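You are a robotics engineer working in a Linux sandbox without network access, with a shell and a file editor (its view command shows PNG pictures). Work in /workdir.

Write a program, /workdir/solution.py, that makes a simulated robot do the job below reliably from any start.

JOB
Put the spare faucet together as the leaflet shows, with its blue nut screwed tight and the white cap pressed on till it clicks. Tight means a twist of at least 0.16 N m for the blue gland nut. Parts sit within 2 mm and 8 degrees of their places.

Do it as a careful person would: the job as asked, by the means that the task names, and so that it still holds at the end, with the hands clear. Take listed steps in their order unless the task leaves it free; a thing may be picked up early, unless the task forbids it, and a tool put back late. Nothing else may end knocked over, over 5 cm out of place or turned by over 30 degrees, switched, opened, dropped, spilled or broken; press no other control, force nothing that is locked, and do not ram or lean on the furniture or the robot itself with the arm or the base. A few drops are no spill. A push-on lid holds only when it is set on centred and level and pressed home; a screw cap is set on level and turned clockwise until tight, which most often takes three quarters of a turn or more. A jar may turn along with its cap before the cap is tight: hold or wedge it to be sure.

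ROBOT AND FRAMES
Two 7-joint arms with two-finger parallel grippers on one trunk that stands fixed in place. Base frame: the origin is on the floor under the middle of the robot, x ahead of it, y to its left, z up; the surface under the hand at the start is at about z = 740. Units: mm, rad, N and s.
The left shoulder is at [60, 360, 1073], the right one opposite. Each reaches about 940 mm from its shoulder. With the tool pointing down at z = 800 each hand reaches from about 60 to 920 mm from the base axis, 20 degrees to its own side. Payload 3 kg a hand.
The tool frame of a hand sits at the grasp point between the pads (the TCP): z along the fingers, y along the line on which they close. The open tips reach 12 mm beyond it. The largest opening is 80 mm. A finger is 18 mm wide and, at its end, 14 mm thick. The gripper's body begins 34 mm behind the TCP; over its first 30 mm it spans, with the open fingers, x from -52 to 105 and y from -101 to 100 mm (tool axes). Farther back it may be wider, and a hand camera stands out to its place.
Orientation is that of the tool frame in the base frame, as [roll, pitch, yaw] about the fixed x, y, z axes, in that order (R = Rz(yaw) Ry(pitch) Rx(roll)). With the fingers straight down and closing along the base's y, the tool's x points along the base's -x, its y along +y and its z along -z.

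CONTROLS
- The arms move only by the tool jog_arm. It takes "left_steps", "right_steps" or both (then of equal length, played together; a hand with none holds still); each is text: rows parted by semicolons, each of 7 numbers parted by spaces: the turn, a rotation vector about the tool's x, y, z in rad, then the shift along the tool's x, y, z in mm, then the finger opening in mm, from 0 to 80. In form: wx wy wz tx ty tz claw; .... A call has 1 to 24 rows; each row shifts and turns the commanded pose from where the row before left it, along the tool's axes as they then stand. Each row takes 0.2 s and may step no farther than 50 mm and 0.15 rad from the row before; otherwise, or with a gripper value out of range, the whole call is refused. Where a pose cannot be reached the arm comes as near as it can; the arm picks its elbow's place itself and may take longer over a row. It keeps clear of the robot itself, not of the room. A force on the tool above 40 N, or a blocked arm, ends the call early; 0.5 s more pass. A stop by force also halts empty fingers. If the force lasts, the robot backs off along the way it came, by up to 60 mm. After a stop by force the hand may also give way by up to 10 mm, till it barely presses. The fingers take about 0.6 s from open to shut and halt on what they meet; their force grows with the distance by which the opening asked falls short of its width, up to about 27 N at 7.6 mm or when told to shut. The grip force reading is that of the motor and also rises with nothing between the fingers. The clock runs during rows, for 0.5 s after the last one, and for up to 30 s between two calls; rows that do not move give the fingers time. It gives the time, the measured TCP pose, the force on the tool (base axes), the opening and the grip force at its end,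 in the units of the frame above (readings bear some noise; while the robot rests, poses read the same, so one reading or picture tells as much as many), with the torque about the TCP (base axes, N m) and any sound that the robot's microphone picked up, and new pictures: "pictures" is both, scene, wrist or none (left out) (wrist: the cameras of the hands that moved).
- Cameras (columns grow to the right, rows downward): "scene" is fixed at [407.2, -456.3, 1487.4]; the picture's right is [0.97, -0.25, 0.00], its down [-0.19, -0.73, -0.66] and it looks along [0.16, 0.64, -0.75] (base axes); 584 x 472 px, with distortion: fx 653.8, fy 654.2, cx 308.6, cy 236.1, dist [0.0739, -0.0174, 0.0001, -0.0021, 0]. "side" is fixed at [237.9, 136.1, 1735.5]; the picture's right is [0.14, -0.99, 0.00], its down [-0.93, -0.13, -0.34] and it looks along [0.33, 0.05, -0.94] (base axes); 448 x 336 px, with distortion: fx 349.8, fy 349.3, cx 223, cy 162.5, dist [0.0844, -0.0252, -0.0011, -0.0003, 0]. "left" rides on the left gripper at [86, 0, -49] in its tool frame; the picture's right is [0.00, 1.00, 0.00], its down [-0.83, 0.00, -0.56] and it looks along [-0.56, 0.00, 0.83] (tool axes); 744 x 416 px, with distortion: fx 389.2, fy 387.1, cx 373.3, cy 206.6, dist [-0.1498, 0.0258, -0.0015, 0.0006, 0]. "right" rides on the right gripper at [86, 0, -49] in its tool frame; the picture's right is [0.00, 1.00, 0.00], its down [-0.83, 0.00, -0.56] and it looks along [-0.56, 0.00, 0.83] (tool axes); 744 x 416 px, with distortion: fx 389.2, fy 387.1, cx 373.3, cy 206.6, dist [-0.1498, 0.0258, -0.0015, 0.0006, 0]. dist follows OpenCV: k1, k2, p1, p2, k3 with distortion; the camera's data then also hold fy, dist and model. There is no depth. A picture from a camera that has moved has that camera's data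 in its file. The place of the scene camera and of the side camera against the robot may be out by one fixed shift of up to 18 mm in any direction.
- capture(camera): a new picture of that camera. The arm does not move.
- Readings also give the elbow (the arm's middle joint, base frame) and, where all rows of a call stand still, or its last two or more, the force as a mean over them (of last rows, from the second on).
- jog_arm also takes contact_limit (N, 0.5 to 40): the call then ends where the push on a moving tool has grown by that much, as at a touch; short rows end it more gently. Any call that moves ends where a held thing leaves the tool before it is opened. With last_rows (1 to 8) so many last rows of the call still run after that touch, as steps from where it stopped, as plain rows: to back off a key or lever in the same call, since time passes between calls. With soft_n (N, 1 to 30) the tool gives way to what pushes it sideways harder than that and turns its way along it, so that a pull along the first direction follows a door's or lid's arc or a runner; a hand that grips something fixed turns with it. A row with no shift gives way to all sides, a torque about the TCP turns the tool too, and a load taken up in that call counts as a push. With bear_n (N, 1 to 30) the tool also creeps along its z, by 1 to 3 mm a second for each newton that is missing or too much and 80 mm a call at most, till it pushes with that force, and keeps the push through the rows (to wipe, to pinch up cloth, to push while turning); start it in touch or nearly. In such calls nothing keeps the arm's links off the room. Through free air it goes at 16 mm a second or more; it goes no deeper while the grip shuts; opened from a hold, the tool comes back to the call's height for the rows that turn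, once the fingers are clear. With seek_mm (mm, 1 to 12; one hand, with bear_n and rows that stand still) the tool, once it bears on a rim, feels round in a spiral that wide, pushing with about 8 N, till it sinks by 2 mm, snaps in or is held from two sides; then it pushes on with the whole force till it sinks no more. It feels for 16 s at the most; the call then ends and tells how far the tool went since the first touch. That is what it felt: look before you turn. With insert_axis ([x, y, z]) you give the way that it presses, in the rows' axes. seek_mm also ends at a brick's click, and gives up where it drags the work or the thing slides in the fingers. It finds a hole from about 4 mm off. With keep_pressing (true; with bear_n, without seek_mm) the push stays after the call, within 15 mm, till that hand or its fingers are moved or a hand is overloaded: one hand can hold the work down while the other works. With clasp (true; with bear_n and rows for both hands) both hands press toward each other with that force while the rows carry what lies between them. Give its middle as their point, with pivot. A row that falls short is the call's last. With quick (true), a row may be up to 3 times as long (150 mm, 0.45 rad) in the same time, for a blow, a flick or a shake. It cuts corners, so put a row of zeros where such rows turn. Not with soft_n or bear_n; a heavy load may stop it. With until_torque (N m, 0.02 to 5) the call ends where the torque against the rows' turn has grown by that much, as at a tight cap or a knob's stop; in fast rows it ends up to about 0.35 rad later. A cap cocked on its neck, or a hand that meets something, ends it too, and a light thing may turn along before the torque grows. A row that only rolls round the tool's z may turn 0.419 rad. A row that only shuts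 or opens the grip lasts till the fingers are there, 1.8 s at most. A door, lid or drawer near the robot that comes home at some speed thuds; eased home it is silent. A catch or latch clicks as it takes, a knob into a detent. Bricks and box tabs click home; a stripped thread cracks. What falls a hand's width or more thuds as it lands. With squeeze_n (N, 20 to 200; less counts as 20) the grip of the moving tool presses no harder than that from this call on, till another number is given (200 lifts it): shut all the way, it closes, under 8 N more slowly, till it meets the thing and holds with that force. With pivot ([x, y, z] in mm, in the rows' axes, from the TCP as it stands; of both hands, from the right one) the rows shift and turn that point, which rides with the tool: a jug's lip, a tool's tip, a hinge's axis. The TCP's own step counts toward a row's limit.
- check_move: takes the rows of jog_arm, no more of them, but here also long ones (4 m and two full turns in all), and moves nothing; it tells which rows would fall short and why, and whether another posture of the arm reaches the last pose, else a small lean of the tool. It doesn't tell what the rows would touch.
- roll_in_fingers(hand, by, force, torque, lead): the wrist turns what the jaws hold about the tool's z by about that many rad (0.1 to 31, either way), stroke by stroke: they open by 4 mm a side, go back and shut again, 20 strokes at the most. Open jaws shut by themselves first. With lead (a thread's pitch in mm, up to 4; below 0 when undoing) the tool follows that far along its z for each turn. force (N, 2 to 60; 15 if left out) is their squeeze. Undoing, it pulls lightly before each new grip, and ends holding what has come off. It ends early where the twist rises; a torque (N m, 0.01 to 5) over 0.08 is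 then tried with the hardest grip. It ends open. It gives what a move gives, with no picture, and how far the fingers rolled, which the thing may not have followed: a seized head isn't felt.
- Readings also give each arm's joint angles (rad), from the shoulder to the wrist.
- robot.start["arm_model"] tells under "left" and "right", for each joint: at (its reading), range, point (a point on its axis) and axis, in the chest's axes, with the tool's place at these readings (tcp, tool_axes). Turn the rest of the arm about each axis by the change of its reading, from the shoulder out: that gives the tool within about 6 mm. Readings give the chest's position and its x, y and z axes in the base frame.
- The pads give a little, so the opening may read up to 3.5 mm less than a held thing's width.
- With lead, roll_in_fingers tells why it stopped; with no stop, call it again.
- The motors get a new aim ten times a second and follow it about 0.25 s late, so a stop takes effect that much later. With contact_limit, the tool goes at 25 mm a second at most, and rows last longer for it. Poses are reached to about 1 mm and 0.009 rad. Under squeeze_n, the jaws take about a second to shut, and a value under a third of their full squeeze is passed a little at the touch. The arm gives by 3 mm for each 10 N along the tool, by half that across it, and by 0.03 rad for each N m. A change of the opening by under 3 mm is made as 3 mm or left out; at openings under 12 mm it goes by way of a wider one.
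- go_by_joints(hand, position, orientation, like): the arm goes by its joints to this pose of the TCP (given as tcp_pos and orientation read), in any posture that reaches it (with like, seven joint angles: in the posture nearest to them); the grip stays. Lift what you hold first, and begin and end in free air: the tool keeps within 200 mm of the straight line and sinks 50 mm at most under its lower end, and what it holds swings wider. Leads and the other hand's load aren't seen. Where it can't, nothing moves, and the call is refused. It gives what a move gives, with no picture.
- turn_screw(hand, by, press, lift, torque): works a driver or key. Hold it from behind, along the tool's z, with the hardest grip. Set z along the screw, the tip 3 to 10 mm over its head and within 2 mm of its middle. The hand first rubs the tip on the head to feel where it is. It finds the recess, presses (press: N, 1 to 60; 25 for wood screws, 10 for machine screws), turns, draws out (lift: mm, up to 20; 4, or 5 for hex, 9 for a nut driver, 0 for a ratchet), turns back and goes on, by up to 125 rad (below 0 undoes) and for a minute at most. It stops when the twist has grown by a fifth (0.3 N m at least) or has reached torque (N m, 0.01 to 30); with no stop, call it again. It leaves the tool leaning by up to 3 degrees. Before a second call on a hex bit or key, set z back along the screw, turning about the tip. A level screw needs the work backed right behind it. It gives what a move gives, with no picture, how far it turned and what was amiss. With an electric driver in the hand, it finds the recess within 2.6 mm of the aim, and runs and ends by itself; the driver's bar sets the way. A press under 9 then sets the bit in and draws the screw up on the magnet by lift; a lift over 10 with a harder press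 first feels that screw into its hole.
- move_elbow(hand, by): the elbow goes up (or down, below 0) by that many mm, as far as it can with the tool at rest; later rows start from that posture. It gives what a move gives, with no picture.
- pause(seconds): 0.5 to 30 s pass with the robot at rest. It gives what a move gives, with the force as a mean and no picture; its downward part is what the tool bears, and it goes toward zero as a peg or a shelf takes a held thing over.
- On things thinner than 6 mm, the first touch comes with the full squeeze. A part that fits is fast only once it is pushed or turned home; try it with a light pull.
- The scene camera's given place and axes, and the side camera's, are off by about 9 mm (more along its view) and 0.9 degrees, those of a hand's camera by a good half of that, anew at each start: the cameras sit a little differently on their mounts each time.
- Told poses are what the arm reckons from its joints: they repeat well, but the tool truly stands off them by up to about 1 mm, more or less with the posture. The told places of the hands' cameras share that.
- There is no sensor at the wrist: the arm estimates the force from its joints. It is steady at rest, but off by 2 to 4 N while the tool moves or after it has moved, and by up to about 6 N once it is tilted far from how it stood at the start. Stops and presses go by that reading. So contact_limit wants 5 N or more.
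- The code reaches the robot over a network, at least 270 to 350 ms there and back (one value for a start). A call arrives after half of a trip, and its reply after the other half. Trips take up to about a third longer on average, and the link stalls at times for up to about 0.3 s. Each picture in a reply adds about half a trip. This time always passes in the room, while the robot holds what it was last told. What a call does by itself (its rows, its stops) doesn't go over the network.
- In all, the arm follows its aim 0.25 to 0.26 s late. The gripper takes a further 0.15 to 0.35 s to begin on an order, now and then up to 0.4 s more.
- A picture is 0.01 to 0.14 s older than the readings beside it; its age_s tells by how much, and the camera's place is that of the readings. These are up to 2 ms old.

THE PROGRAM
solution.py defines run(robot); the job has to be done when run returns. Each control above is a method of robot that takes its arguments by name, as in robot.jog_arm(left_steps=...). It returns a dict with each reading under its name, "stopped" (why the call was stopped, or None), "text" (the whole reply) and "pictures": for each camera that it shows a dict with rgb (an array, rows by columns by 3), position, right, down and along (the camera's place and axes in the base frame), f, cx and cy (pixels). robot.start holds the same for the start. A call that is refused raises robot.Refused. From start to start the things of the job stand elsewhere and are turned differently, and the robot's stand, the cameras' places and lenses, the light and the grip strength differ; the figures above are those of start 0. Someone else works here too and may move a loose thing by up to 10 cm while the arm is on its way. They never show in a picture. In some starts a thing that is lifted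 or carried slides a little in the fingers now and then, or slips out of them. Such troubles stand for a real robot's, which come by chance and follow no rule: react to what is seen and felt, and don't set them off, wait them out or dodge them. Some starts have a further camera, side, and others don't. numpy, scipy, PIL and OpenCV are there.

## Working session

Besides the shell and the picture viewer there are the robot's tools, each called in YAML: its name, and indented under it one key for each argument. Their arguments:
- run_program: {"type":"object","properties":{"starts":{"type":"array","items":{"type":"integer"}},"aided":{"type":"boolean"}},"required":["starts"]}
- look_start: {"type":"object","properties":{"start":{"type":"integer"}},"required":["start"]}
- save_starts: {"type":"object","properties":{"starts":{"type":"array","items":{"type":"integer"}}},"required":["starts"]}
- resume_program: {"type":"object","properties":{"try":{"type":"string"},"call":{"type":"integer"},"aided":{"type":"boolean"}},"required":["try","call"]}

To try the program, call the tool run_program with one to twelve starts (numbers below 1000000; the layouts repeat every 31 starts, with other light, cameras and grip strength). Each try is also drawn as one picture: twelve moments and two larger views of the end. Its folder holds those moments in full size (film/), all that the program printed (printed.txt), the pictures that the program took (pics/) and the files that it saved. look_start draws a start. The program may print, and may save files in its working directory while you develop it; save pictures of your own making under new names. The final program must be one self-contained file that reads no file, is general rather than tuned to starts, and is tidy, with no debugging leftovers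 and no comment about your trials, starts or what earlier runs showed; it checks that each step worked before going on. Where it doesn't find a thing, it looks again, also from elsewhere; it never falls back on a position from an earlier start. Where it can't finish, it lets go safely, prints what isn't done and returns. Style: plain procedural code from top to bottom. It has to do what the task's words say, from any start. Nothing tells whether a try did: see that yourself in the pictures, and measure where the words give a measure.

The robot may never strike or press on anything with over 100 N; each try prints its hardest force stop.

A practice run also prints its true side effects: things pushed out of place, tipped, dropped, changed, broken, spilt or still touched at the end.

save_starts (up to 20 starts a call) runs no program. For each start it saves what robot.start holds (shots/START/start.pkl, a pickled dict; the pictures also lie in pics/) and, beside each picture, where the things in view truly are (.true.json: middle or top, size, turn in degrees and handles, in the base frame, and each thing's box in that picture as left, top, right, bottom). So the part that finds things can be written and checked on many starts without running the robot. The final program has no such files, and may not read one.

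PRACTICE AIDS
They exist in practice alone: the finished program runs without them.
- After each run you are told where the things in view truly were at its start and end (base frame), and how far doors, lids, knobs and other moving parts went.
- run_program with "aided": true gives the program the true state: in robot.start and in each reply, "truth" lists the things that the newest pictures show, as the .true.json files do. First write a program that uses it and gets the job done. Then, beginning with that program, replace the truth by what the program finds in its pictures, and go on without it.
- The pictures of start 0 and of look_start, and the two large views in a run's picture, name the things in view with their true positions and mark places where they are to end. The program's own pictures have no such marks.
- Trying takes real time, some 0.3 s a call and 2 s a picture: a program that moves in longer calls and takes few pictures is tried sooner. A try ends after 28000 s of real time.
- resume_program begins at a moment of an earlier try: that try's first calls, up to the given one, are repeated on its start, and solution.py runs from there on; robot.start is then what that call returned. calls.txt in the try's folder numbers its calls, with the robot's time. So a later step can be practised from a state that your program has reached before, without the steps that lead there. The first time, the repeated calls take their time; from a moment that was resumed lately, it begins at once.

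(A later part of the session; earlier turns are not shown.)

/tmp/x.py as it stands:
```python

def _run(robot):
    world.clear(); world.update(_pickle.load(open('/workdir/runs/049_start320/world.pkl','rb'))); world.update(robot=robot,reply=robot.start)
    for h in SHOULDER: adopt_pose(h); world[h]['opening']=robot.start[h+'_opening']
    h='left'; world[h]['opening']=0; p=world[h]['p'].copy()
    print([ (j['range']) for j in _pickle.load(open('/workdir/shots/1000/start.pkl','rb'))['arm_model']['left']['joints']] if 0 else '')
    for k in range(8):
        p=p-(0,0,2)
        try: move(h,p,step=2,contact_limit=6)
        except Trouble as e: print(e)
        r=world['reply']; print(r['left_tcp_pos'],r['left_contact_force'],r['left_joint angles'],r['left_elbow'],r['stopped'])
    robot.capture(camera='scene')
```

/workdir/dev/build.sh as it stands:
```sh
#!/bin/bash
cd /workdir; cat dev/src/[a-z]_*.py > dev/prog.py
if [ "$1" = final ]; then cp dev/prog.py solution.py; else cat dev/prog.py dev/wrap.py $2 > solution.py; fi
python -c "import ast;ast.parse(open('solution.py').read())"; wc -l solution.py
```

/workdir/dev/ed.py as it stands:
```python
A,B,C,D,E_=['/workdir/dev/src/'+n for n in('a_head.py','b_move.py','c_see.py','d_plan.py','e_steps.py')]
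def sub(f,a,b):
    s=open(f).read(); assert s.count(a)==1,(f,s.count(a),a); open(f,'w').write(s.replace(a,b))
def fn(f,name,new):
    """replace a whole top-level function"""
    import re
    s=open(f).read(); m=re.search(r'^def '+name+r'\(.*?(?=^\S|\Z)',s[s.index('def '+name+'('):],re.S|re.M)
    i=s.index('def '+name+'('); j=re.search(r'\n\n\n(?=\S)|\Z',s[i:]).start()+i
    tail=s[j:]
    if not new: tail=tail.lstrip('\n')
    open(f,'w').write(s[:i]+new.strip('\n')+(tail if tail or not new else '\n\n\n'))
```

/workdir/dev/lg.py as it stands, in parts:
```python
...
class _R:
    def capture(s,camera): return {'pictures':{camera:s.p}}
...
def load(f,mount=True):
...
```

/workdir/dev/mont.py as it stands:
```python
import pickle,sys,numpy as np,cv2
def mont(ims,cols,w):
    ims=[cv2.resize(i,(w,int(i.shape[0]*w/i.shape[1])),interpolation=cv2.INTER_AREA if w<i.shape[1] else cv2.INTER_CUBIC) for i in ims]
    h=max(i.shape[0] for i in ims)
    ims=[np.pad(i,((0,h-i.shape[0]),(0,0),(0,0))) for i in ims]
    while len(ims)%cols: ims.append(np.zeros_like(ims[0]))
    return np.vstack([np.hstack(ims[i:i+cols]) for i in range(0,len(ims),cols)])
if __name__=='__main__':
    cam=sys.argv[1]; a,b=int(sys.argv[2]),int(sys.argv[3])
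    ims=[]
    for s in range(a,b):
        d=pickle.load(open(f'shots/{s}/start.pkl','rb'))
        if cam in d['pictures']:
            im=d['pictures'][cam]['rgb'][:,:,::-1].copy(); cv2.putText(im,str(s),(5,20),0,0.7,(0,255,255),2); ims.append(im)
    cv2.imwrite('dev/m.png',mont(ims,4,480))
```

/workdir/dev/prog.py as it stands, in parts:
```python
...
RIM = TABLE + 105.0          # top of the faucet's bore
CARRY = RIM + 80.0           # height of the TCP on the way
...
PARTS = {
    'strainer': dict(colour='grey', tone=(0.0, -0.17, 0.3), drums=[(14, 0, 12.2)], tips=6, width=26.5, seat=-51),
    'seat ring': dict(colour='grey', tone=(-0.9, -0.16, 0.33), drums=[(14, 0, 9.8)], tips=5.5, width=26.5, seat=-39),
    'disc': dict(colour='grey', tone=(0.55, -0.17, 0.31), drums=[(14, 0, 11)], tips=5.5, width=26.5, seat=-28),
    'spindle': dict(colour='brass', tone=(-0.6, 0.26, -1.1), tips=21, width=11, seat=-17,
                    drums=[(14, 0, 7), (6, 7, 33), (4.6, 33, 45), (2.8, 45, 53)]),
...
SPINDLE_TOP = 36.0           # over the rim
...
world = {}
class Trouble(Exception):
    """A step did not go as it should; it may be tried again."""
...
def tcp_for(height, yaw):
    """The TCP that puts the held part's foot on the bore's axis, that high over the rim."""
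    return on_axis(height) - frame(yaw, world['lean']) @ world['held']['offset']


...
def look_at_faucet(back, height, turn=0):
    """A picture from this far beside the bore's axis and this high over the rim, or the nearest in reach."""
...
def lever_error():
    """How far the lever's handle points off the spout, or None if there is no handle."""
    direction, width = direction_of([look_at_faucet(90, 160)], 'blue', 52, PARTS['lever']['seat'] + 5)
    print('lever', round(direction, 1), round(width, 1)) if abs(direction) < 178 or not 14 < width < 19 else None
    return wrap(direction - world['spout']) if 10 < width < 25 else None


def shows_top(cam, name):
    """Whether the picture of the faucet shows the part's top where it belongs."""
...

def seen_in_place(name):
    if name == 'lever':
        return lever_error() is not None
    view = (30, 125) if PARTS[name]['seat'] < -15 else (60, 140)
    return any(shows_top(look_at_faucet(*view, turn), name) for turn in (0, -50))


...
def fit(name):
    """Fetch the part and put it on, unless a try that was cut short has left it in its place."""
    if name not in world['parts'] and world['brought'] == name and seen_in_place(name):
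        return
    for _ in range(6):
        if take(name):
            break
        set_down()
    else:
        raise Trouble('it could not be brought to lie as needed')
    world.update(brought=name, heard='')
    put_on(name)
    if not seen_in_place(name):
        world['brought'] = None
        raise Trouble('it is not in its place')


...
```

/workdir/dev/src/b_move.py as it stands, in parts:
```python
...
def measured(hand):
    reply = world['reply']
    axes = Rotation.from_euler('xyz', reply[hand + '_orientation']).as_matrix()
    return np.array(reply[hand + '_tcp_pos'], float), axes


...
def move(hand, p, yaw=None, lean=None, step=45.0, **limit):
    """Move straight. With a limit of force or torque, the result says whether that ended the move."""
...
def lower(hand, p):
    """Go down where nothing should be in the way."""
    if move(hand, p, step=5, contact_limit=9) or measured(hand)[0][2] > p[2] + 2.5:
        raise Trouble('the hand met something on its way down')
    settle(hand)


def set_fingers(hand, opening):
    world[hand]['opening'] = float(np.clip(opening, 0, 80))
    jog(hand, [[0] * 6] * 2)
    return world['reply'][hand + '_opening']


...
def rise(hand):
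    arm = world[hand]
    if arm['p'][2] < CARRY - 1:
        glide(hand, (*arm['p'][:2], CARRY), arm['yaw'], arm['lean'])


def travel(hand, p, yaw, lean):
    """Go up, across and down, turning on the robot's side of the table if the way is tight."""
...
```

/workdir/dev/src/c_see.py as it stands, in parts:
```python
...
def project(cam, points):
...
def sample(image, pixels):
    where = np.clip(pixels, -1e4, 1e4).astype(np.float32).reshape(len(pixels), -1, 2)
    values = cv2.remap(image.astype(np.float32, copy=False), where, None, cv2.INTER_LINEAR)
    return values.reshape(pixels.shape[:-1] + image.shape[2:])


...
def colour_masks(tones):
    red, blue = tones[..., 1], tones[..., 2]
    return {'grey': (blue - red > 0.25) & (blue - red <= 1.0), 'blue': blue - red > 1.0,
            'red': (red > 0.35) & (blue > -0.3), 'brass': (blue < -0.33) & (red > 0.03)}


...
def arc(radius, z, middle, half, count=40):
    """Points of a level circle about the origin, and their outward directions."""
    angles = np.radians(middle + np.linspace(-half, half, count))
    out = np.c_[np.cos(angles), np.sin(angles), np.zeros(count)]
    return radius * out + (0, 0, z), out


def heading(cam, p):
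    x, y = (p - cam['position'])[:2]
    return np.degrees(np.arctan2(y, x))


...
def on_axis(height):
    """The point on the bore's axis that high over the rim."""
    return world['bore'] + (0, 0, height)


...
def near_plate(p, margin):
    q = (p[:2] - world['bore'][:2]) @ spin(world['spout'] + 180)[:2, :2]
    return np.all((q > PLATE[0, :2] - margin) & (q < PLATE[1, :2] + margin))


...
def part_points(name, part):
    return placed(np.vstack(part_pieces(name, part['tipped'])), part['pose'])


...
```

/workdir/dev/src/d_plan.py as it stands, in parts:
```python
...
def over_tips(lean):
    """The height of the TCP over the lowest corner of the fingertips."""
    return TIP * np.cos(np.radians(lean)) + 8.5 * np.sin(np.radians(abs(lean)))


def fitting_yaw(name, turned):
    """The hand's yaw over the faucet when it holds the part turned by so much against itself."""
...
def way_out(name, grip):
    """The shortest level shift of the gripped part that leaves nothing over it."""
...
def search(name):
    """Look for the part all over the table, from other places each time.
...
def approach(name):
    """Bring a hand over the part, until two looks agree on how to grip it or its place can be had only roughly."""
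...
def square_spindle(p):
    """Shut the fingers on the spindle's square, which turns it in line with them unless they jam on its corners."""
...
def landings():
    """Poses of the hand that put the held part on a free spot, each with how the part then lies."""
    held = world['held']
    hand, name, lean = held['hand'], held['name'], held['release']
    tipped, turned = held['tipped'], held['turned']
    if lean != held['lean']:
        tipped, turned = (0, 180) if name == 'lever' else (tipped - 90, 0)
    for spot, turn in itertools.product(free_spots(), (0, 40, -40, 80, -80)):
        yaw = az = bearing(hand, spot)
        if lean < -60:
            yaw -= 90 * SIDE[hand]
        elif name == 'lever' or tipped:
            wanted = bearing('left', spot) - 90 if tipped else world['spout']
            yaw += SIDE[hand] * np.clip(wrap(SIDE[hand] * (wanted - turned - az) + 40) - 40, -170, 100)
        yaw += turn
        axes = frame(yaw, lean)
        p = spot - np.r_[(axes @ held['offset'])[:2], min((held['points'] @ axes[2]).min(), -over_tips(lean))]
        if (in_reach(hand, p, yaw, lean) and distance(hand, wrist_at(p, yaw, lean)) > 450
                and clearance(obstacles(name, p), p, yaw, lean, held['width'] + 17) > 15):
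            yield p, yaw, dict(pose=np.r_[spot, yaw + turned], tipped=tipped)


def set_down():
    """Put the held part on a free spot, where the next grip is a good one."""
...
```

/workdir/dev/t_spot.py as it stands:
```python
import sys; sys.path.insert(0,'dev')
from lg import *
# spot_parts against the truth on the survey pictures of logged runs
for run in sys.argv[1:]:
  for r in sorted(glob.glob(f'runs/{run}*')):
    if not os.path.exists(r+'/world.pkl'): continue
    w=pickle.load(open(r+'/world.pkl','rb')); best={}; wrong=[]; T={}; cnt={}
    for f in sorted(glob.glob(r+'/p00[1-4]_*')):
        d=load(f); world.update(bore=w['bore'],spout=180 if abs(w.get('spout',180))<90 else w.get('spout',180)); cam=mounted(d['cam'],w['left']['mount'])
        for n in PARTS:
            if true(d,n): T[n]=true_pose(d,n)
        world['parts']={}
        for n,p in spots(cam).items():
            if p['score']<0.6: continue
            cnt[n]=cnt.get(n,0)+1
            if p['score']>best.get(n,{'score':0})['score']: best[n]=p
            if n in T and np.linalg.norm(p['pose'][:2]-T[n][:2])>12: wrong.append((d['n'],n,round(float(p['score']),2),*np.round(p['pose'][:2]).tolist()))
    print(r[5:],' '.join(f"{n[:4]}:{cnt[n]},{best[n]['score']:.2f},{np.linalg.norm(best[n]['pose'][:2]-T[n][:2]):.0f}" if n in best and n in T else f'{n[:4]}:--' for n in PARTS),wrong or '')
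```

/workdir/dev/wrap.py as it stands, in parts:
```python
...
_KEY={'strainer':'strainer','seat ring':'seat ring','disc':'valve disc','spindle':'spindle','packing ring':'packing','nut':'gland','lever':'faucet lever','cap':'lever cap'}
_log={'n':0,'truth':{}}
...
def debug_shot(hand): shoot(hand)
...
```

```bash
cd /workdir; cat > /tmp/e.py <<'EOF'
import sys; sys.path.insert(0,'/workdir/dev')
from ed import *
sub(D,"min((held['points'] @ axes[2]).min(), -over_tips(lean))]","min((held['points'] @ axes[2]).min(), -over_tips(lean) - 3)]")
EOF
python /tmp/e.py; dev/build.sh; python dev/t_spot.py 035 040 042 045 047 048 049
```

```text
1448 solution.py
035_start191 stra:3,0.81,1 seat:1,0.82,1 disc:4,0.90,1 spin:4,0.89,2 pack:3,0.93,1 nut:4,0.89,1 leve:2,0.89,0 cap:4,0.84,0 
035_start192 stra:3,0.96,1 seat:4,0.93,1 disc:4,0.92,0 spin:3,0.85,1 pack:2,0.92,1 nut:2,0.90,1 leve:1,0.87,1 cap:2,0.94,1 
035_start210 stra:4,0.91,1 seat:2,0.89,1 disc:3,0.86,2 spin:3,0.87,2 pack:4,0.93,1 nut:4,0.94,1 leve:2,0.83,2 cap:4,0.94,1 
035_start213 stra:3,0.92,3 seat:3,0.84,0 disc:4,0.92,1 spin:4,0.92,1 pack:4,0.94,1 nut:3,0.92,1 leve:3,0.91,2 cap:4,0.91,1 
040_start249 stra:4,0.89,0 seat:1,0.91,0 disc:2,0.98,1 spin:2,0.84,1 pack:1,0.90,1 nut:3,0.93,1 leve:4,0.87,2 cap:2,0.94,2 [(1, 'lever', 0.61, 735.0, -89.0)]
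040_start266 stra:2,0.89,2 seat:4,0.88,1 disc:3,0.91,2 spin:2,0.87,2 pack:4,0.93,1 nut:3,0.92,1 leve:3,0.88,1 cap:3,0.88,2 
040_start273 stra:2,0.86,2 seat:4,0.97,1 disc:1,0.97,1 spin:3,0.91,1 pack:2,0.95,2 nut:3,0.93,1 leve:3,0.90,1 cap:4,0.92,2 
040_start276 stra:1,0.97,1 seat:2,0.85,0 disc:4,0.95,1 spin:3,0.86,2 pack:4,0.94,1 nut:2,0.94,2 leve:4,0.92,2 cap:3,0.96,1 
042_start251 stra:1,0.93,2 seat:2,0.85,1 disc:4,0.93,1 spin:1,0.80,2 pack:4,0.92,1 nut:2,0.92,1 leve:2,0.88,2 cap:2,0.93,1 
042_start255 stra:3,0.84,0 seat:2,0.75,3 disc:3,0.90,1 spin:1,0.76,2 pack:3,0.89,0 nut:4,0.94,1 leve:3,0.87,2 cap:4,0.92,1 
042_start256 stra:3,0.98,1 seat:4,0.90,1 disc:2,0.97,2 spin:2,0.85,1 pack:2,0.91,2 nut:4,0.94,0 leve:2,0.84,3 cap:2,0.95,1 
042_start257 stra:2,0.96,1 seat:3,0.78,1 disc:3,0.90,1 spin:3,0.80,2 pack:2,0.89,1 nut:4,0.94,2 leve:2,0.85,2 cap:4,0.94,1 
042_start266 stra:2,0.89,2 seat:4,0.88,2 disc:3,0.91,1 spin:2,0.86,2 pack:4,0.94,1 nut:3,0.93,1 leve:3,0.89,1 cap:3,0.87,1 
042_start273 stra:2,0.85,2 seat:4,0.98,0 disc:1,0.96,1 spin:3,0.92,1 pack:2,0.95,1 nut:3,0.93,1 leve:3,0.91,1 cap:4,0.93,1 
045_start288 stra:2,0.97,1 seat:3,0.79,1 disc:3,0.91,2 spin:3,0.81,2 pack:2,0.90,1 nut:4,0.94,1 leve:2,0.86,1 cap:4,0.93,1 
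045_start289 stra:3,0.96,2 seat:3,0.89,0 disc:2,0.93,1 spin:4,0.88,2 pack:2,0.95,2 nut:3,0.93,2 leve:3,0.89,3 cap:3,0.90,3 
045_start290 stra:4,0.91,0 seat:2,0.86,1 disc:2,0.92,2 spin:2,0.84,1 pack:2,0.93,1 nut:3,0.91,1 leve:2,0.89,2 cap:3,0.91,2 
045_start291 stra:2,0.88,2 seat:3,0.82,1 disc:3,0.92,3 spin:2,0.83,2 pack:3,0.92,2 nut:4,0.94,2 leve:2,0.88,2 cap:2,0.94,1 
045_start292 stra:4,0.91,1 seat:4,0.82,1 disc:4,0.93,2 spin:3,0.82,2 pack:4,0.93,1 nut:2,0.93,1 leve:2,0.86,2 cap:4,0.95,2 
045_start293 stra:4,0.85,2 seat:1,0.74,2 disc:4,0.88,3 spin:3,0.83,3 pack:3,0.91,2 nut:4,0.95,2 leve:3,0.86,1 cap:4,0.94,2 
047_start294 stra:4,0.91,0 seat:3,0.92,1 disc:3,0.90,1 spin:1,0.78,2 pack:2,0.90,1 nut:1,0.91,1 leve:4,0.94,1 cap:2,0.97,1 
047_start295 stra:4,0.88,1 seat:3,0.90,2 disc:3,0.97,2 spin:1,0.79,3 pack:3,0.89,1 nut:2,0.93,1 leve:4,0.91,1 cap:4,0.95,1 
047_start296 stra:1,0.88,1 seat:3,0.88,1 disc:1,0.89,1 spin:4,0.84,1 pack:2,0.88,3 nut:2,0.92,2 leve:3,0.84,1 cap:4,0.96,1 
047_start298 stra:2,0.93,3 seat:2,0.92,2 disc:1,0.95,2 spin:1,0.84,1 pack:2,0.90,4 nut:2,0.94,2 leve:4,0.92,0 cap:2,0.91,2 
047_start299 stra:2,0.94,2 seat:4,0.95,2 disc:3,0.95,1 spin:4,0.84,2 pack:3,0.90,2 nut:2,0.93,3 leve:2,0.90,3 cap:2,0.93,3 
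047_start300 stra:4,0.97,1 seat:2,0.88,1 disc:1,0.91,1 spin:2,0.84,1 pack:3,0.90,1 nut:2,0.96,1 leve:3,0.90,1 cap:2,0.83,3 
048_start286 stra:3,0.82,2 seat:2,0.79,2 disc:3,0.89,2 spin:1,0.78,5 pack:3,0.89,1 nut:4,0.94,2 leve:3,0.88,2 cap:4,0.90,2 
048_start301 stra:3,0.88,1 seat:3,0.86,1 disc:4,0.95,0 spin:3,0.86,1 pack:2,0.91,1 nut:3,0.92,2 leve:3,0.93,1 cap:3,0.98,1 
048_start302 stra:2,0.83,1 seat:3,0.87,1 disc:2,0.93,1 spin:3,0.86,1 pack:1,0.93,2 nut:2,0.94,3 leve:2,0.83,1 cap:4,0.91,2 
048_start303 stra:4,0.91,0 seat:2,0.90,1 disc:4,0.87,1 spin:3,0.86,1 pack:4,0.93,0 nut:3,0.94,1 leve:1,0.84,1 cap:4,0.94,1 
048_start305 stra:2,0.95,2 seat:2,0.79,1 disc:3,0.89,1 spin:1,0.87,2 pack:3,0.88,2 nut:2,0.93,3 leve:2,0.86,1 cap:3,0.93,2 
048_start309 stra:2,0.93,2 seat:4,0.85,1 disc:3,0.92,2 spin:4,0.87,2 pack:3,0.95,2 nut:4,0.93,1 leve:2,0.88,2 cap:2,0.87,2 
049_start319 stra:2,0.95,1 seat:3,0.81,2 disc:3,0.88,1 spin:3,0.84,3 pack:2,0.90,2 nut:4,0.94,2 leve:2,0.89,1 cap:4,0.92,1 
049_start320 stra:3,0.97,2 seat:3,0.90,1 disc:2,0.95,1 spin:4,0.89,2 pack:2,0.94,2 nut:3,0.93,2 leve:3,0.88,3 cap:3,0.94,3 
```

```bash
cd /workdir; cat > dev/x_over.py <<'EOF'

import builtins as _b
def print(*a,**k): _b.print(*a,file=open('detail.txt','a'))
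_put_on=put_on; _dropped=set()
def put_on(name):
    if name in _dropped or name not in _NAMES: return _put_on(name)
    _dropped.add(name); rng=np.random.default_rng(int(world['bore'][0]*1000)+len(name)+len(_dropped))
    top = 0 if 'spindle' in world['todo'] else SPINDLE_TOP; yaw = fitting_yaw(name, world['held']['turned'])
    p=tcp_for(top+12,yaw); h=rng.uniform(0,1); p[2]=p[2]-8+h*(CARRY-p[2]+8); p[:2]+=rng.normal(0,0.7+2*h,2)
    travel('left',p,yaw,world['lean']); set_fingers('left',world['held']['width']+8); set_fingers('left',0)
    r=world['robot'].r.capture(camera='scene'); t=[t for t in r['truth'] if _KEY[name] in t['name']]
    s=f"{name} h{p[2]-RIM:.0f} p{_log['n']} -> "+(f"{np.round(np.array(t[0]['centre'])-on_axis(0)).astype(int).tolist()} t{t[0]['tilt']} y{t[0]['yaw']}" if t else '?')
    _b.print(s); print('#',s)
    raise Trouble('dropped')
_run0=_run
def _run(robot):
    _run0(robot); _b.print([l for l in open('detail.txt') if 'Not done' in l or 'could not' in l])
EOF
(cat dev/x_over.py; echo "_NAMES=list(PARTS)") > /tmp/x.py; dev/build.sh dev /tmp/x.py
```

```text
1466 solution.py
```

run_program:
  starts: [329,330,331,332]
  aided: true

```text
start 329: the program ran to its end; ended at 384 s after 263 calls; force stops 0; side effects: none; picture: runs/051_start329/film.png
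truly, at the start (base frame, mm): steel strainer cup middle [588.0, 467.0, 746.0], turned -34.0 degrees; black seat ring middle [466.0, 60.0, 745.0], turned 153.0 degrees; white valve disc middle [549.0, 368.0, 745.0], turned 15.0 degrees; brass spindle middle [449.0, -83.0, 766.0], turned 47.0 degrees; red packing ring middle [561.0, 283.0, 745.0], turned 115.0 degrees; blue faucet lever middle [644.0, 20.0, 746.0], turned 26.0 degrees; blue gland nut middle [541.0, 93.0, 748.0], turned 47.0 degrees; white lever cap middle [739.0, 451.0, 746.0], turned 106.0 degrees
truly, at the end (base frame, mm): steel strainer cup middle [670.0, 170.0, 827.0], turned -6.0 degrees; black seat ring middle [670.0, 169.0, 845.0], turned -177.0 degrees; white valve disc middle [549.0, 368.0, 745.0], turned 15.0 degrees; brass spindle middle [449.0, -83.0, 766.0], turned 47.0 degrees; red packing ring middle [561.0, 283.0, 745.0], turned 115.0 degrees; blue faucet lever middle [644.0, 20.0, 746.0], turned 26.0 degrees; blue gland nut middle [541.0, 93.0, 748.0], turned 47.0 degrees; white lever cap middle [739.0, 451.0, 746.0], turned 106.0 degrees; faucet leaflet middle [920.0, 265.0, 873.0], turned -88.0 degrees; fan wheel middle [570.0, -360.0, 761.0], turned -90.0 degrees; blue blower case middle [687.0, -595.0, 770.0], turned -90.0 degrees; cream double gear middle [550.0, -800.0, 750.0], turned -90.0 degrees
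strainer h36 p15 -> [0, -1, 1] t96 y-2.0
seat ring h32 p19 -> [2, -2, 19] t5 y-177.0
['Not done: seat ring, disc, spindle, packing ring, nut, lever, cap (the seat ring is nowhere to be seen)\n']

start 330: the program ran to its end; ended at 606 s after 400 calls; force stops 0; side effects: none; picture: runs/051_start330/film.png
truly, at the start (base frame, mm): steel strainer cup middle [531.0, 262.0, 746.0], turned 80.0 degrees; black seat ring middle [568.0, 22.0, 745.0], turned 43.0 degrees; white valve disc middle [608.0, 308.0, 745.0], turned -159.0 degrees; brass spindle middle [654.0, 246.0, 766.0], turned 83.0 degrees; red packing ring middle [758.0, 361.0, 745.0], turned 70.0 degrees; blue faucet lever middle [471.0, -67.0, 746.0], turned -19.0 degrees; blue gland nut middle [542.0, 178.0, 748.0], turned -139.0 degrees; white lever cap middle [465.0, 157.0, 746.0], turned 153.0 degrees
truly, at the end (base frame, mm): steel strainer cup middle [1012.0, -242.0, 754.0], turned -69.0 degrees; black seat ring middle [568.0, 22.0, 745.0], turned 43.0 degrees; white valve disc middle [608.0, 308.0, 745.0], turned -159.0 degrees; brass spindle middle [654.0, 246.0, 766.0], turned 83.0 degrees; red packing ring middle [758.0, 361.0, 745.0], turned 70.0 degrees; blue faucet lever middle [471.0, -67.0, 746.0], turned -19.0 degrees; blue gland nut middle [542.0, 178.0, 748.0], turned -139.0 degrees; white lever cap middle [465.0, 157.0, 746.0], turned 153.0 degrees; fan wheel middle [570.0, -410.0, 761.0], turned -90.0 degrees; faucet leaflet middle [908.0, 196.0, 873.0], turned -95.0 degrees
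strainer h73 p33 -> [342, -362, -91] t90 y-69.0
['Not done: strainer, seat ring, disc, spindle, packing ring, nut, lever, cap (the strainer is nowhere to be seen)\n']

start 331: the program ran to its end; ended at 354 s after 248 calls; force stops 0; side effects: none; picture: runs/051_start331/film.png
truly, at the start (base frame, mm): steel strainer cup middle [602.0, 150.0, 746.0], turned 0.0 degrees; black seat ring middle [534.0, 157.0, 745.0], turned -85.0 degrees; white valve disc middle [481.0, -107.0, 745.0], turned -76.0 degrees; brass spindle middle [570.0, -198.0, 766.0], turned -70.0 degrees; red packing ring middle [710.0, -40.0, 745.0], turned 175.0 degrees; blue faucet lever middle [669.0, -138.0, 746.0], turned 120.0 degrees; blue gland nut middle [448.0, 66.0, 748.0], turned -174.0 degrees; white lever cap middle [598.0, -143.0, 746.0], turned 80.0 degrees; fan wheel middle [570.0, -460.0, 761.0], turned -90.0 degrees; blower side plate middle [737.0, -459.0, 765.0], turned -70.0 degrees; faucet leaflet middle [886.0, 67.0, 873.0], turned -94.0 degrees
truly, at the end (base frame, mm): steel strainer cup middle [670.0, 71.0, 800.0], turned -21.0 degrees; black seat ring middle [670.0, 71.0, 812.0], turned -60.0 degrees; white valve disc middle [670.0, 70.0, 826.0], turned 179.0 degrees; brass spindle middle [570.0, -198.0, 766.0], turned -70.0 degrees; red packing ring middle [710.0, -40.0, 745.0], turned 175.0 degrees; blue faucet lever middle [669.0, -138.0, 746.0], turned 120.0 degrees; blue gland nut middle [448.0, 66.0, 748.0], turned -174.0 degrees; white lever cap middle [598.0, -143.0, 746.0], turned 80.0 degrees; fan wheel middle [570.0, -460.0, 761.0], turned -90.0 degrees
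strainer h70 p15 -> [-127, -189, -99] t0 y-62.0
seat ring h58 p31 -> [0, 0, -34] t0 y-60.0
disc h61 p36 -> [0, 0, -2] t131 y-170.0
['Not done: disc, spindle, packing ring, nut, lever, cap (the hand met something on its way down)\n']

start 332: the program ran to its end; ended at 602 s after 355 calls; force stops 0; side effects: none; picture: runs/051_start332/film.png
truly, at the start (base frame, mm): steel strainer cup middle [753.0, 380.0, 746.0], turned -44.0 degrees; black seat ring middle [697.0, 26.0, 745.0], turned -154.0 degrees; white valve disc middle [671.0, 274.0, 745.0], turned 20.0 degrees; brass spindle middle [787.0, 200.0, 766.0], turned -89.0 degrees; red packing ring middle [525.0, 258.0, 745.0], turned -101.0 degrees; blue faucet lever middle [734.0, -57.0, 746.0], turned -41.0 degrees; blue gland nut middle [594.0, 153.0, 748.0], turned -95.0 degrees; white lever cap middle [703.0, 375.0, 746.0], turned -91.0 degrees; faucet leaflet middle [959.0, 81.0, 873.0], turned -92.0 degrees
truly, at the end (base frame, mm): steel strainer cup middle [720.0, 120.0, 829.0], turned -27.0 degrees; black seat ring middle [720.0, 121.0, 846.0], turned 177.0 degrees; white valve disc middle [671.0, 274.0, 745.0], turned 20.0 degrees; brass spindle middle [787.0, 200.0, 766.0], turned -89.0 degrees; red packing ring middle [525.0, 258.0, 745.0], turned -101.0 degrees; blue faucet lever middle [734.0, -57.0, 746.0], turned -41.0 degrees; blue gland nut middle [594.0, 153.0, 748.0], turned -95.0 degrees; white lever cap middle [703.0, 375.0, 746.0], turned -91.0 degrees; fan wheel middle [620.0, -410.0, 761.0], turned -90.0 degrees
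strainer h62 p15 -> [0, 0, 0] t131 y-29.0
seat ring h53 p19 -> [-238, 142, -92] t90 y25.0
['Not done: seat ring, disc, spindle, packing ring, nut, lever, cap (no hand can get at it)\n']
```

```bash
cd /workdir; python - <<'EOF'
import glob,re,pickle,numpy as np,os
n=0
for f in sorted(glob.glob('runs/0[3-5]*/log.txt')):
    L=open(f).read().split('\n'); w=os.path.dirname(f)+'/world.pkl'
    if not os.path.exists(w): continue
    b=pickle.load(open(w,'rb'))['bore']
    for l in L:
        if 'left the tool' in l and '_run' not in l.split()[2].split('<')[:2]:
            p=np.array(eval(re.search(r' [lr] (\[.*?\])',l).group(1))); print(f[5:17],l.split()[2][:34],np.round(p-b).astype(int),end=' | '); n+=1
            if n%2==0: print()
EOF
python dev/lg.py 051_start329 3 16 17 18 20 21; cp dev/m.png /tmp/m1.png; python dev/lg.py 051_start332 3 16 17 18; cp dev/m.png /tmp/m2.png;  python dev/lg.py 051_start331 3 37 38 39;  python -c "
import cv2,numpy as np; cv2.imwrite('/workdir/dev/m.png',np.vstack([cv2.imread('/tmp/m1.png'),cv2.imread('/tmp/m2.png'),cv2.imread('/workdir/dev/m.png')]))"
```

```text
033_start160 move<move_exactly<travel<set_down [-249   30   -7] | 034_start186 move<rise<take<fit [-252  -30   80] | 
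035_start210 move<glide<rise<take [ -91 -226   28] | 035_start210 move<glide<travel<set_down [-174 -127   80] | 
036_start217 move<glide<travel<set_down [-53 218  80] | 036_start217 move<glide<rise<take [-172 -244   70] | 
037_start219 move<glide<travel<set_down [-221  -66   17] | 037_start219 move<glide<travel<set_down [-297 -146   80] | 
042_start251 move<glide<travel<set_down [-220 -119   80] | 042_start255 move<glide<rise<take [  98 -218   80] | 
042_start257 move<glide<rise<take [-244  160   80] | 042_start257 move<glide<travel<set_down [-261  -95   81] | 
042_start266 move<glide<travel<set_down [-189  -73   78] | 043_start259 move<glide<travel<set_down [-242  -60   80] | 
043_start259 move<glide<travel<set_down [-259  -58   81] | 043_start259 move<glide<rise<take [-319  -66   38] | 
047_start296 move<glide<rise<take [-219  283   -3] | 047_start296 move<glide<travel<set_down [-179 -158   81] | 
048_start286 move<glide<travel<set_down [-198  131  -47] | 048_start286 move<glide<rise<take [-245   63   -5] | 
048_start286 move<glide<travel<set_down [-269   11   81] | 048_start303 move<glide<rise<take [-251   29   68] | 
048_start309 move<glide<travel<set_down [-249  -51   80] | 049_start320 move<glide<travel<set_down [-155 -191   80] | 
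049_start320 move<glide<rise<take [-66 -86  39] | 049_start320 move<glide<rise<take [-209 -310   81] | 
049_start320 move<glide<travel<set_down [-214 -311   80] | 051_start330 move<glide<rise<take [ -39 -201   80] | 
```

View /workdir/dev/m.png

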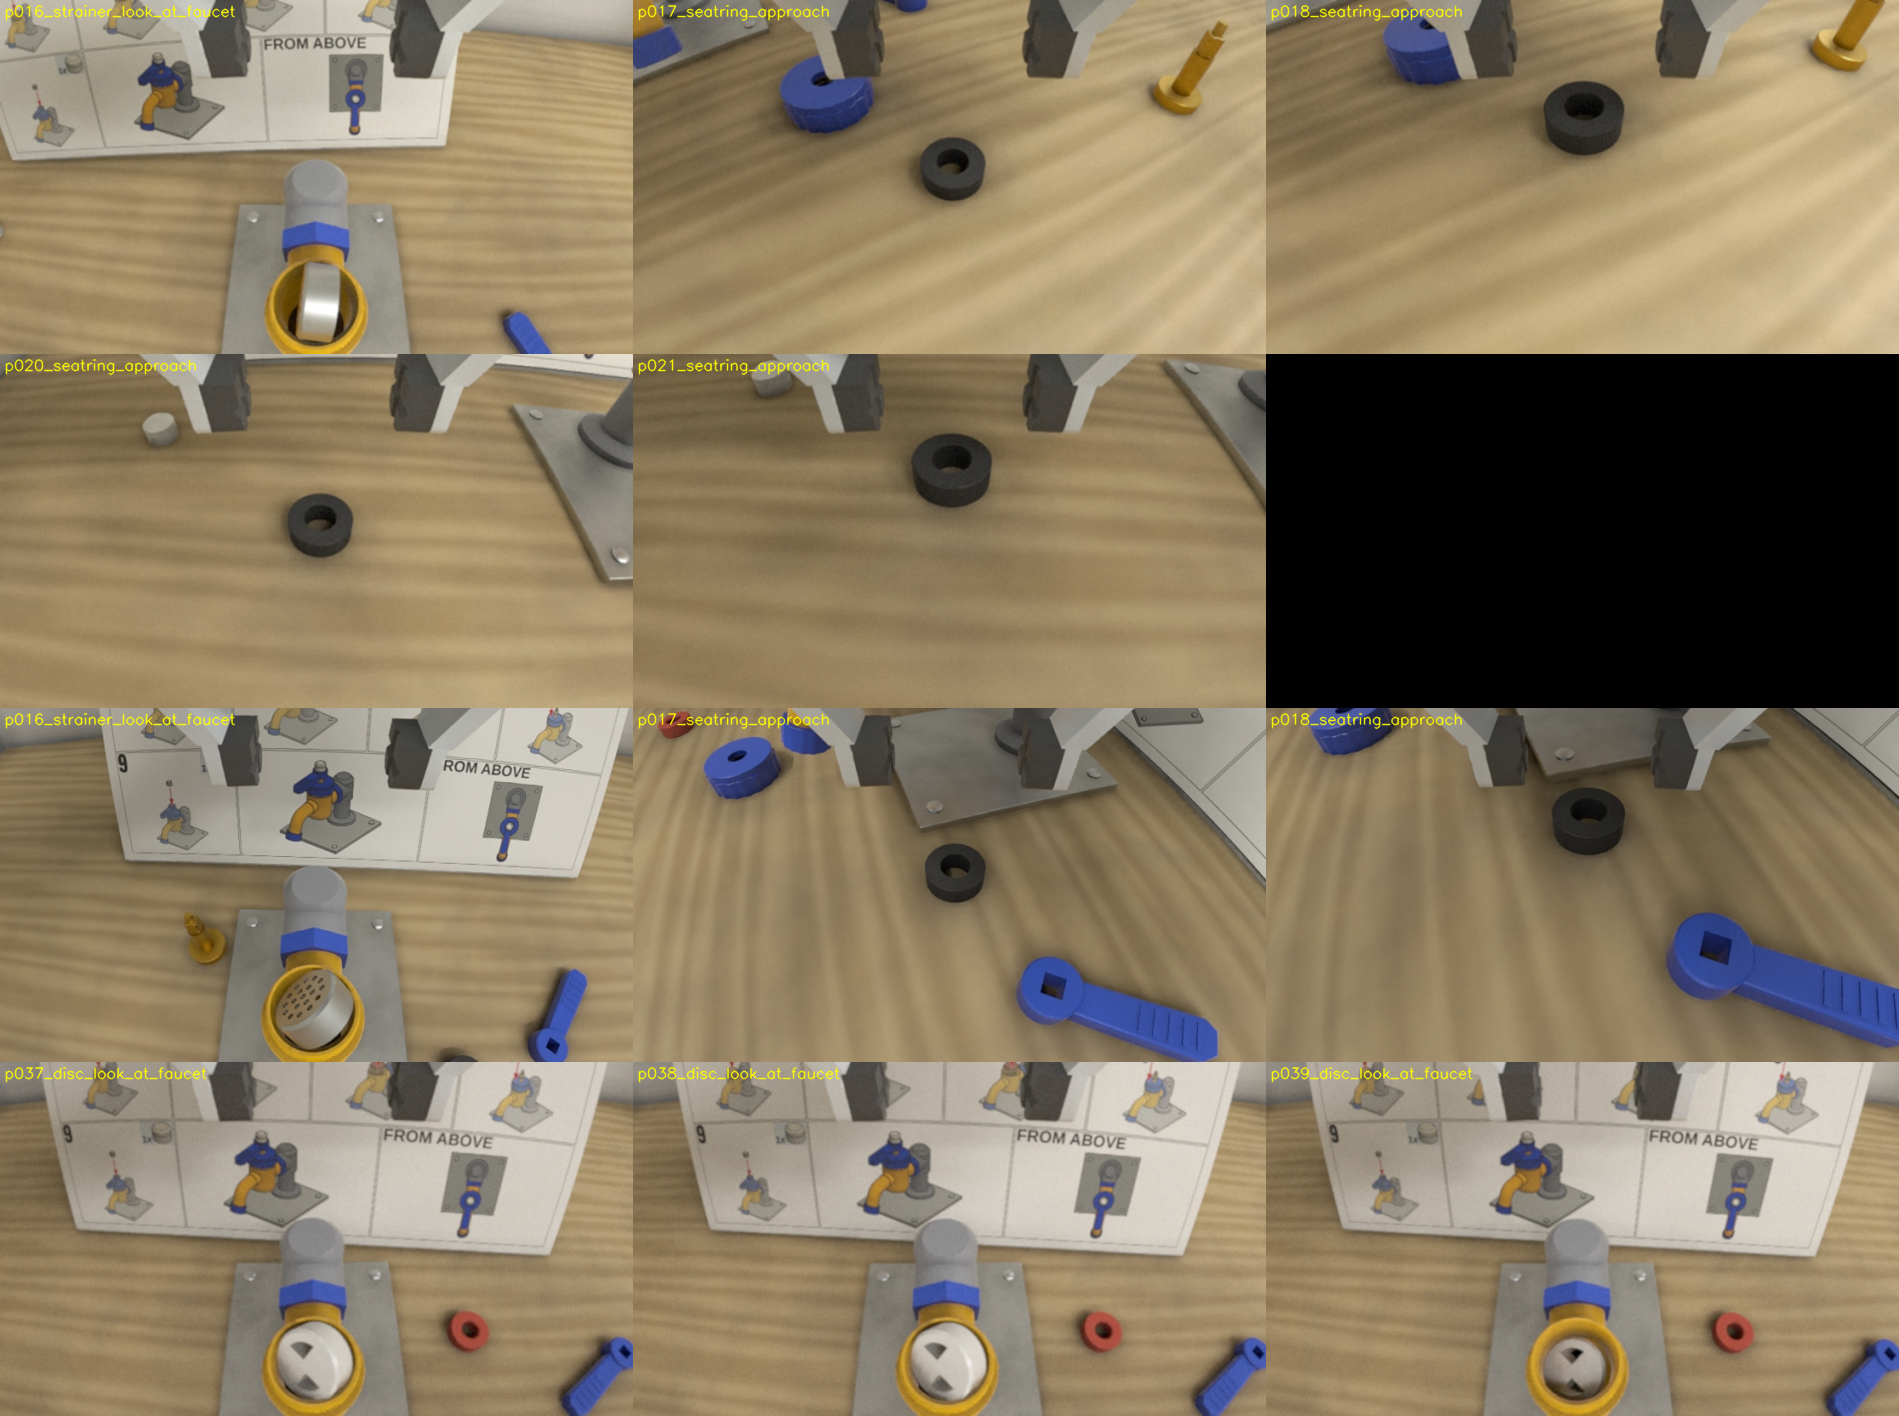

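```bash
cd /workdir; cat > /tmp/e.py <<'EOF'
import sys; sys.path.insert(0,'/workdir/dev')
from ed import *
fn(D,'take','''
def grasp(name, grip):
    """Go down on the part and shut the fingers. One that is not held as expected has to be set down and looked at."""
    hand, p, part = grip['hand'], grip['p'], world['parts'][name]
    lower(hand, p)
    width = set_fingers(hand, 0)
    if not 4 < width < 2 * PARTS[name]['drums'][0][0] + 2:
        set_fingers(hand, grip['opening'])
        raise Trouble('the fingers did not shut on it')
    unsure = part.get('rough') or abs(width - grip['width']) > 2.5
    if unsure:
        grip = dict(grip, width=width, release=grip['lean'], direct=False)
    if unsure or part['tipped'] or near_plate(p, 10):
        world['fallen'] = name
    del world['parts'][name]
    here, axes = measured(hand)
    world['held'] = dict(grip, name=name, tipped=part['tipped'], turned=part['pose'][3] - grip['yaw'],
                         offset=(part['pose'][:3] - here) @ axes * (1, 0, 1), points=(part_points(name, part) - here) @ axes)
    debug_shot(hand)


def take(name):
    """Grip the part and lift it. Returns whether it can go straight on to the faucet."""
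    grip = approach(name)
    hand, p, out = grip['hand'], grip['p'], way_out(name, grip)
    world['failed'].append(grip)
    move(hand, p + (0, 0, 22), grip['yaw'])
    if name == 'spindle' and grip['direct']:          # turning it in the bore would drag the disc round
        square_spindle(p + (0, 0, 15))
    grasp(name, grip)
    world['failed'].clear()
    if out.any():
        print('  out', np.round(out))
        move(hand, p + (0, 0, 3))
        move(hand, p + out + (0, 0, 3))
    rise(hand)
    return world['held']['direct']
''')
fn(E_,'seen_in_place','''
def clear_mouth(name):
    """If the part has stuck in the bore's mouth, take it back to the table. Returns whether the mouth was free."""
    hand, lean = 'left', world['lean']
    cam = look_at_faucet(70, 100)
    wall = np.vstack([arc(15.5, -depth, heading(cam, world['bore']), 55)[0] for depth in (2, 5, 8)])
    share = np.mean(colour_masks(sample(cam['tones'], project(cam, wall + world['bore'])))['brass'])
    print('  mouth', name, round(share, 2)) if share < 0.97 else None
    if share > 0.8:
        return True
    world['parts'][name] = dict(pose=np.r_[on_axis(-14), 0], tipped=90, rough=True)
    grip = dict(hand=hand, p=on_axis(over_tips(lean) + 1.5), yaw=0, lean=lean, opening=45)
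    world[hand]['opening'] = grip['opening']
    travel(hand, grip['p'] + (0, 0, 25), 0, lean)
    grasp(name, grip)
    set_down()
    return False


def seen_in_place(name):
    if name == 'lever':
        return lever_error() is not None
    deep = PARTS[name]['seat'] < -15
    if deep and name != 'spindle' and not clear_mouth(name):
        return False
    view = (30, 125) if deep else (60, 140)
    return any(shows_top(look_at_faucet(*view, turn), name) for turn in (0, -50))
''')
sub(E_,"""        world['brought'] = None
        raise Trouble('it is not in its place')""","""        raise Trouble('it is not in its place')""")
EOF
python /tmp/e.py; (cat dev/x_over.py; echo "_NAMES=list(PARTS)[:3] if False else list(PARTS)") > /tmp/x.py; dev/build.sh dev /tmp/x.py
```

```text
1491 solution.py
```

run_program:
  starts: [329,331,332,333]
  aided: true

```text
start 329: the program ran to its end; ended at 1695 s after 1053 calls; force stops 0; side effects: none; picture: runs/052_start329/film.png
truly, at the start (base frame, mm): steel strainer cup middle [588.0, 467.0, 746.0], turned -34.0 degrees; black seat ring middle [466.0, 60.0, 745.0], turned 153.0 degrees; white valve disc middle [549.0, 368.0, 745.0], turned 15.0 degrees; brass spindle middle [449.0, -83.0, 766.0], turned 47.0 degrees; red packing ring middle [561.0, 283.0, 745.0], turned 115.0 degrees; blue faucet lever middle [644.0, 20.0, 746.0], turned 26.0 degrees; blue gland nut middle [541.0, 93.0, 748.0], turned 47.0 degrees; white lever cap middle [739.0, 451.0, 746.0], turned 106.0 degrees
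truly, at the end (base frame, mm): steel strainer cup middle [670.0, 170.0, 800.0], turned -43.0 degrees; black seat ring middle [671.0, 170.0, 811.0], turned -180.0 degrees; white valve disc middle [670.0, 170.0, 822.0], turned 90.0 degrees; brass spindle middle [670.0, 170.0, 854.0], turned 91.0 degrees; red packing ring middle [670.0, 170.0, 841.0], turned 111.0 degrees; blue faucet lever middle [642.0, 169.0, 866.0], turned -179.0 degrees; blue gland nut middle [670.0, 170.0, 844.0], turned 47.0 degrees; white lever cap middle [670.0, 170.0, 881.0], turned 96.0 degrees; faucet leaflet middle [920.0, 265.0, 873.0], turned -88.0 degrees; fan wheel middle [570.0, -360.0, 761.0], turned -90.0 degrees; blue blower case middle [687.0, -595.0, 770.0], turned -90.0 degrees; cream double gear middle [550.0, -800.0, 750.0], turned -90.0 degrees
strainer h39 p15 -> [0, -1, -45] t0 y-43.0
seat ring h32 p20 -> [0, -1, -4] t47 y172.0
disc h76 p25 -> [4, -1, 7] t46 y-99.0
spindle h45 p39 -> [0, -1, 10] t1 y81.0
packing ring h60 p43 -> [0, -1, -4] t0 y111.0
nut h65 p47 -> [0, -1, 5] t0 y47.0
lever h62 p51 -> [-242, -34, -95] t90 y18.0
cap h61 p138 -> [0, -1, 36] t0 y96.0
[]

start 331: the program ran to its end; ended at 533 s after 368 calls; force stops 0; side effects: none; picture: runs/052_start331/film.png
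truly, at the start (base frame, mm): steel strainer cup middle [602.0, 150.0, 746.0], turned 0.0 degrees; black seat ring middle [534.0, 157.0, 745.0], turned -85.0 degrees; white valve disc middle [481.0, -107.0, 745.0], turned -76.0 degrees; brass spindle middle [570.0, -198.0, 766.0], turned -70.0 degrees; red packing ring middle [710.0, -40.0, 745.0], turned 175.0 degrees; blue faucet lever middle [669.0, -138.0, 746.0], turned 120.0 degrees; blue gland nut middle [448.0, 66.0, 748.0], turned -174.0 degrees; white lever cap middle [598.0, -143.0, 746.0], turned 80.0 degrees; fan wheel middle [570.0, -460.0, 761.0], turned -90.0 degrees; blower side plate middle [737.0, -459.0, 765.0], turned -70.0 degrees; faucet leaflet middle [886.0, 67.0, 873.0], turned -94.0 degrees
truly, at the end (base frame, mm): steel strainer cup middle [670.0, 70.0, 800.0], turned 15.0 degrees; black seat ring middle [670.0, 70.0, 811.0], turned -63.0 degrees; white valve disc middle [670.0, 70.0, 831.0], turned -121.0 degrees; brass spindle middle [570.0, -198.0, 766.0], turned -70.0 degrees; red packing ring middle [710.0, -40.0, 745.0], turned 175.0 degrees; blue faucet lever middle [669.0, -138.0, 746.0], turned 120.0 degrees; blue gland nut middle [448.0, 66.0, 748.0], turned -174.0 degrees; white lever cap middle [598.0, -143.0, 746.0], turned 80.0 degrees; fan wheel middle [570.0, -460.0, 761.0], turned -90.0 degrees
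strainer h49 p15 -> [-42, 263, -99] t0 y18.0
seat ring h64 p33 -> [-82, 18, -100] t0 y-162.0
disc h72 p54 -> [0, 0, -2] t40 y-115.0
['Not done: disc, spindle, packing ring, nut, lever, cap (the hand met something on its way down)\n']

start 332: the program ran to its end; ended at 351 s after 241 calls; force stops 0; side effects: none; picture: runs/052_start332/film.png
truly, at the start (base frame, mm): steel strainer cup middle [753.0, 380.0, 746.0], turned -44.0 degrees; black seat ring middle [697.0, 26.0, 745.0], turned -154.0 degrees; white valve disc middle [671.0, 274.0, 745.0], turned 20.0 degrees; brass spindle middle [787.0, 200.0, 766.0], turned -89.0 degrees; red packing ring middle [525.0, 258.0, 745.0], turned -101.0 degrees; blue faucet lever middle [734.0, -57.0, 746.0], turned -41.0 degrees; blue gland nut middle [594.0, 153.0, 748.0], turned -95.0 degrees; white lever cap middle [703.0, 375.0, 746.0], turned -91.0 degrees; faucet leaflet middle [959.0, 81.0, 873.0], turned -92.0 degrees
truly, at the end (base frame, mm): steel strainer cup middle [720.0, 120.0, 800.0], turned -67.0 degrees; black seat ring middle [719.0, 119.0, 812.0], turned 120.0 degrees; white valve disc middle [720.0, 120.0, 828.0], turned 88.0 degrees; brass spindle middle [787.0, 200.0, 766.0], turned -89.0 degrees; red packing ring middle [525.0, 258.0, 745.0], turned -101.0 degrees; blue faucet lever middle [734.0, -57.0, 746.0], turned -41.0 degrees; blue gland nut middle [594.0, 153.0, 748.0], turned -95.0 degrees; white lever cap middle [703.0, 375.0, 746.0], turned -91.0 degrees; fan wheel middle [620.0, -410.0, 761.0], turned -90.0 degrees
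strainer h25 p23 -> [0, 0, -45] t0 y-69.0
seat ring h59 p28 -> [0, 0, -31] t16 y119.0
disc h33 p33 -> [0, 0, -2] t27 y91.0
['Not done: disc, spindle, packing ring, nut, lever, cap (the hand met something on its way down)\n']

start 333: the program ran to its end; ended at 350 s after 240 calls; force stops 1, the hardest at 40 N; side effects: none; picture: runs/052_start333/film.png
truly, at the start (base frame, mm): steel strainer cup middle [855.0, 359.0, 746.0], turned 125.0 degrees; black seat ring middle [737.0, 320.0, 745.0], turned 20.0 degrees; white valve disc middle [556.0, 288.0, 745.0], turned 62.0 degrees; brass spindle middle [535.0, -17.0, 766.0], turned 83.0 degrees; red packing ring middle [488.0, 352.0, 745.0], turned 74.0 degrees; blue faucet lever middle [633.0, -229.0, 746.0], turned 164.0 degrees; blue gland nut middle [483.0, 202.0, 748.0], turned 54.0 degrees; white lever cap middle [644.0, 227.0, 746.0], turned 74.0 degrees; faucet leaflet middle [905.0, 80.0, 873.0], turned -89.0 degrees
truly, at the end (base frame, mm): steel strainer cup middle [806.0, -342.0, 746.0], turned -64.0 degrees; black seat ring middle [737.0, 320.0, 745.0], turned 20.0 degrees; white valve disc middle [556.0, 288.0, 745.0], turned 62.0 degrees; brass spindle middle [535.0, -17.0, 766.0], turned 83.0 degrees; red packing ring middle [488.0, 352.0, 745.0], turned 74.0 degrees; blue faucet lever middle [633.0, -229.0, 746.0], turned 164.0 degrees; blue gland nut middle [483.0, 202.0, 748.0], turned 54.0 degrees; white lever cap middle [644.0, 227.0, 746.0], turned 74.0 degrees; fan wheel middle [570.0, -410.0, 761.0], turned -90.0 degrees
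strainer h47 p24 -> [-7, -9, 6] t0 y-130.0
['Not done: strainer, seat ring, disc, spindle, packing ring, nut, lever, cap (the strainer is nowhere to be seen)\n']
```

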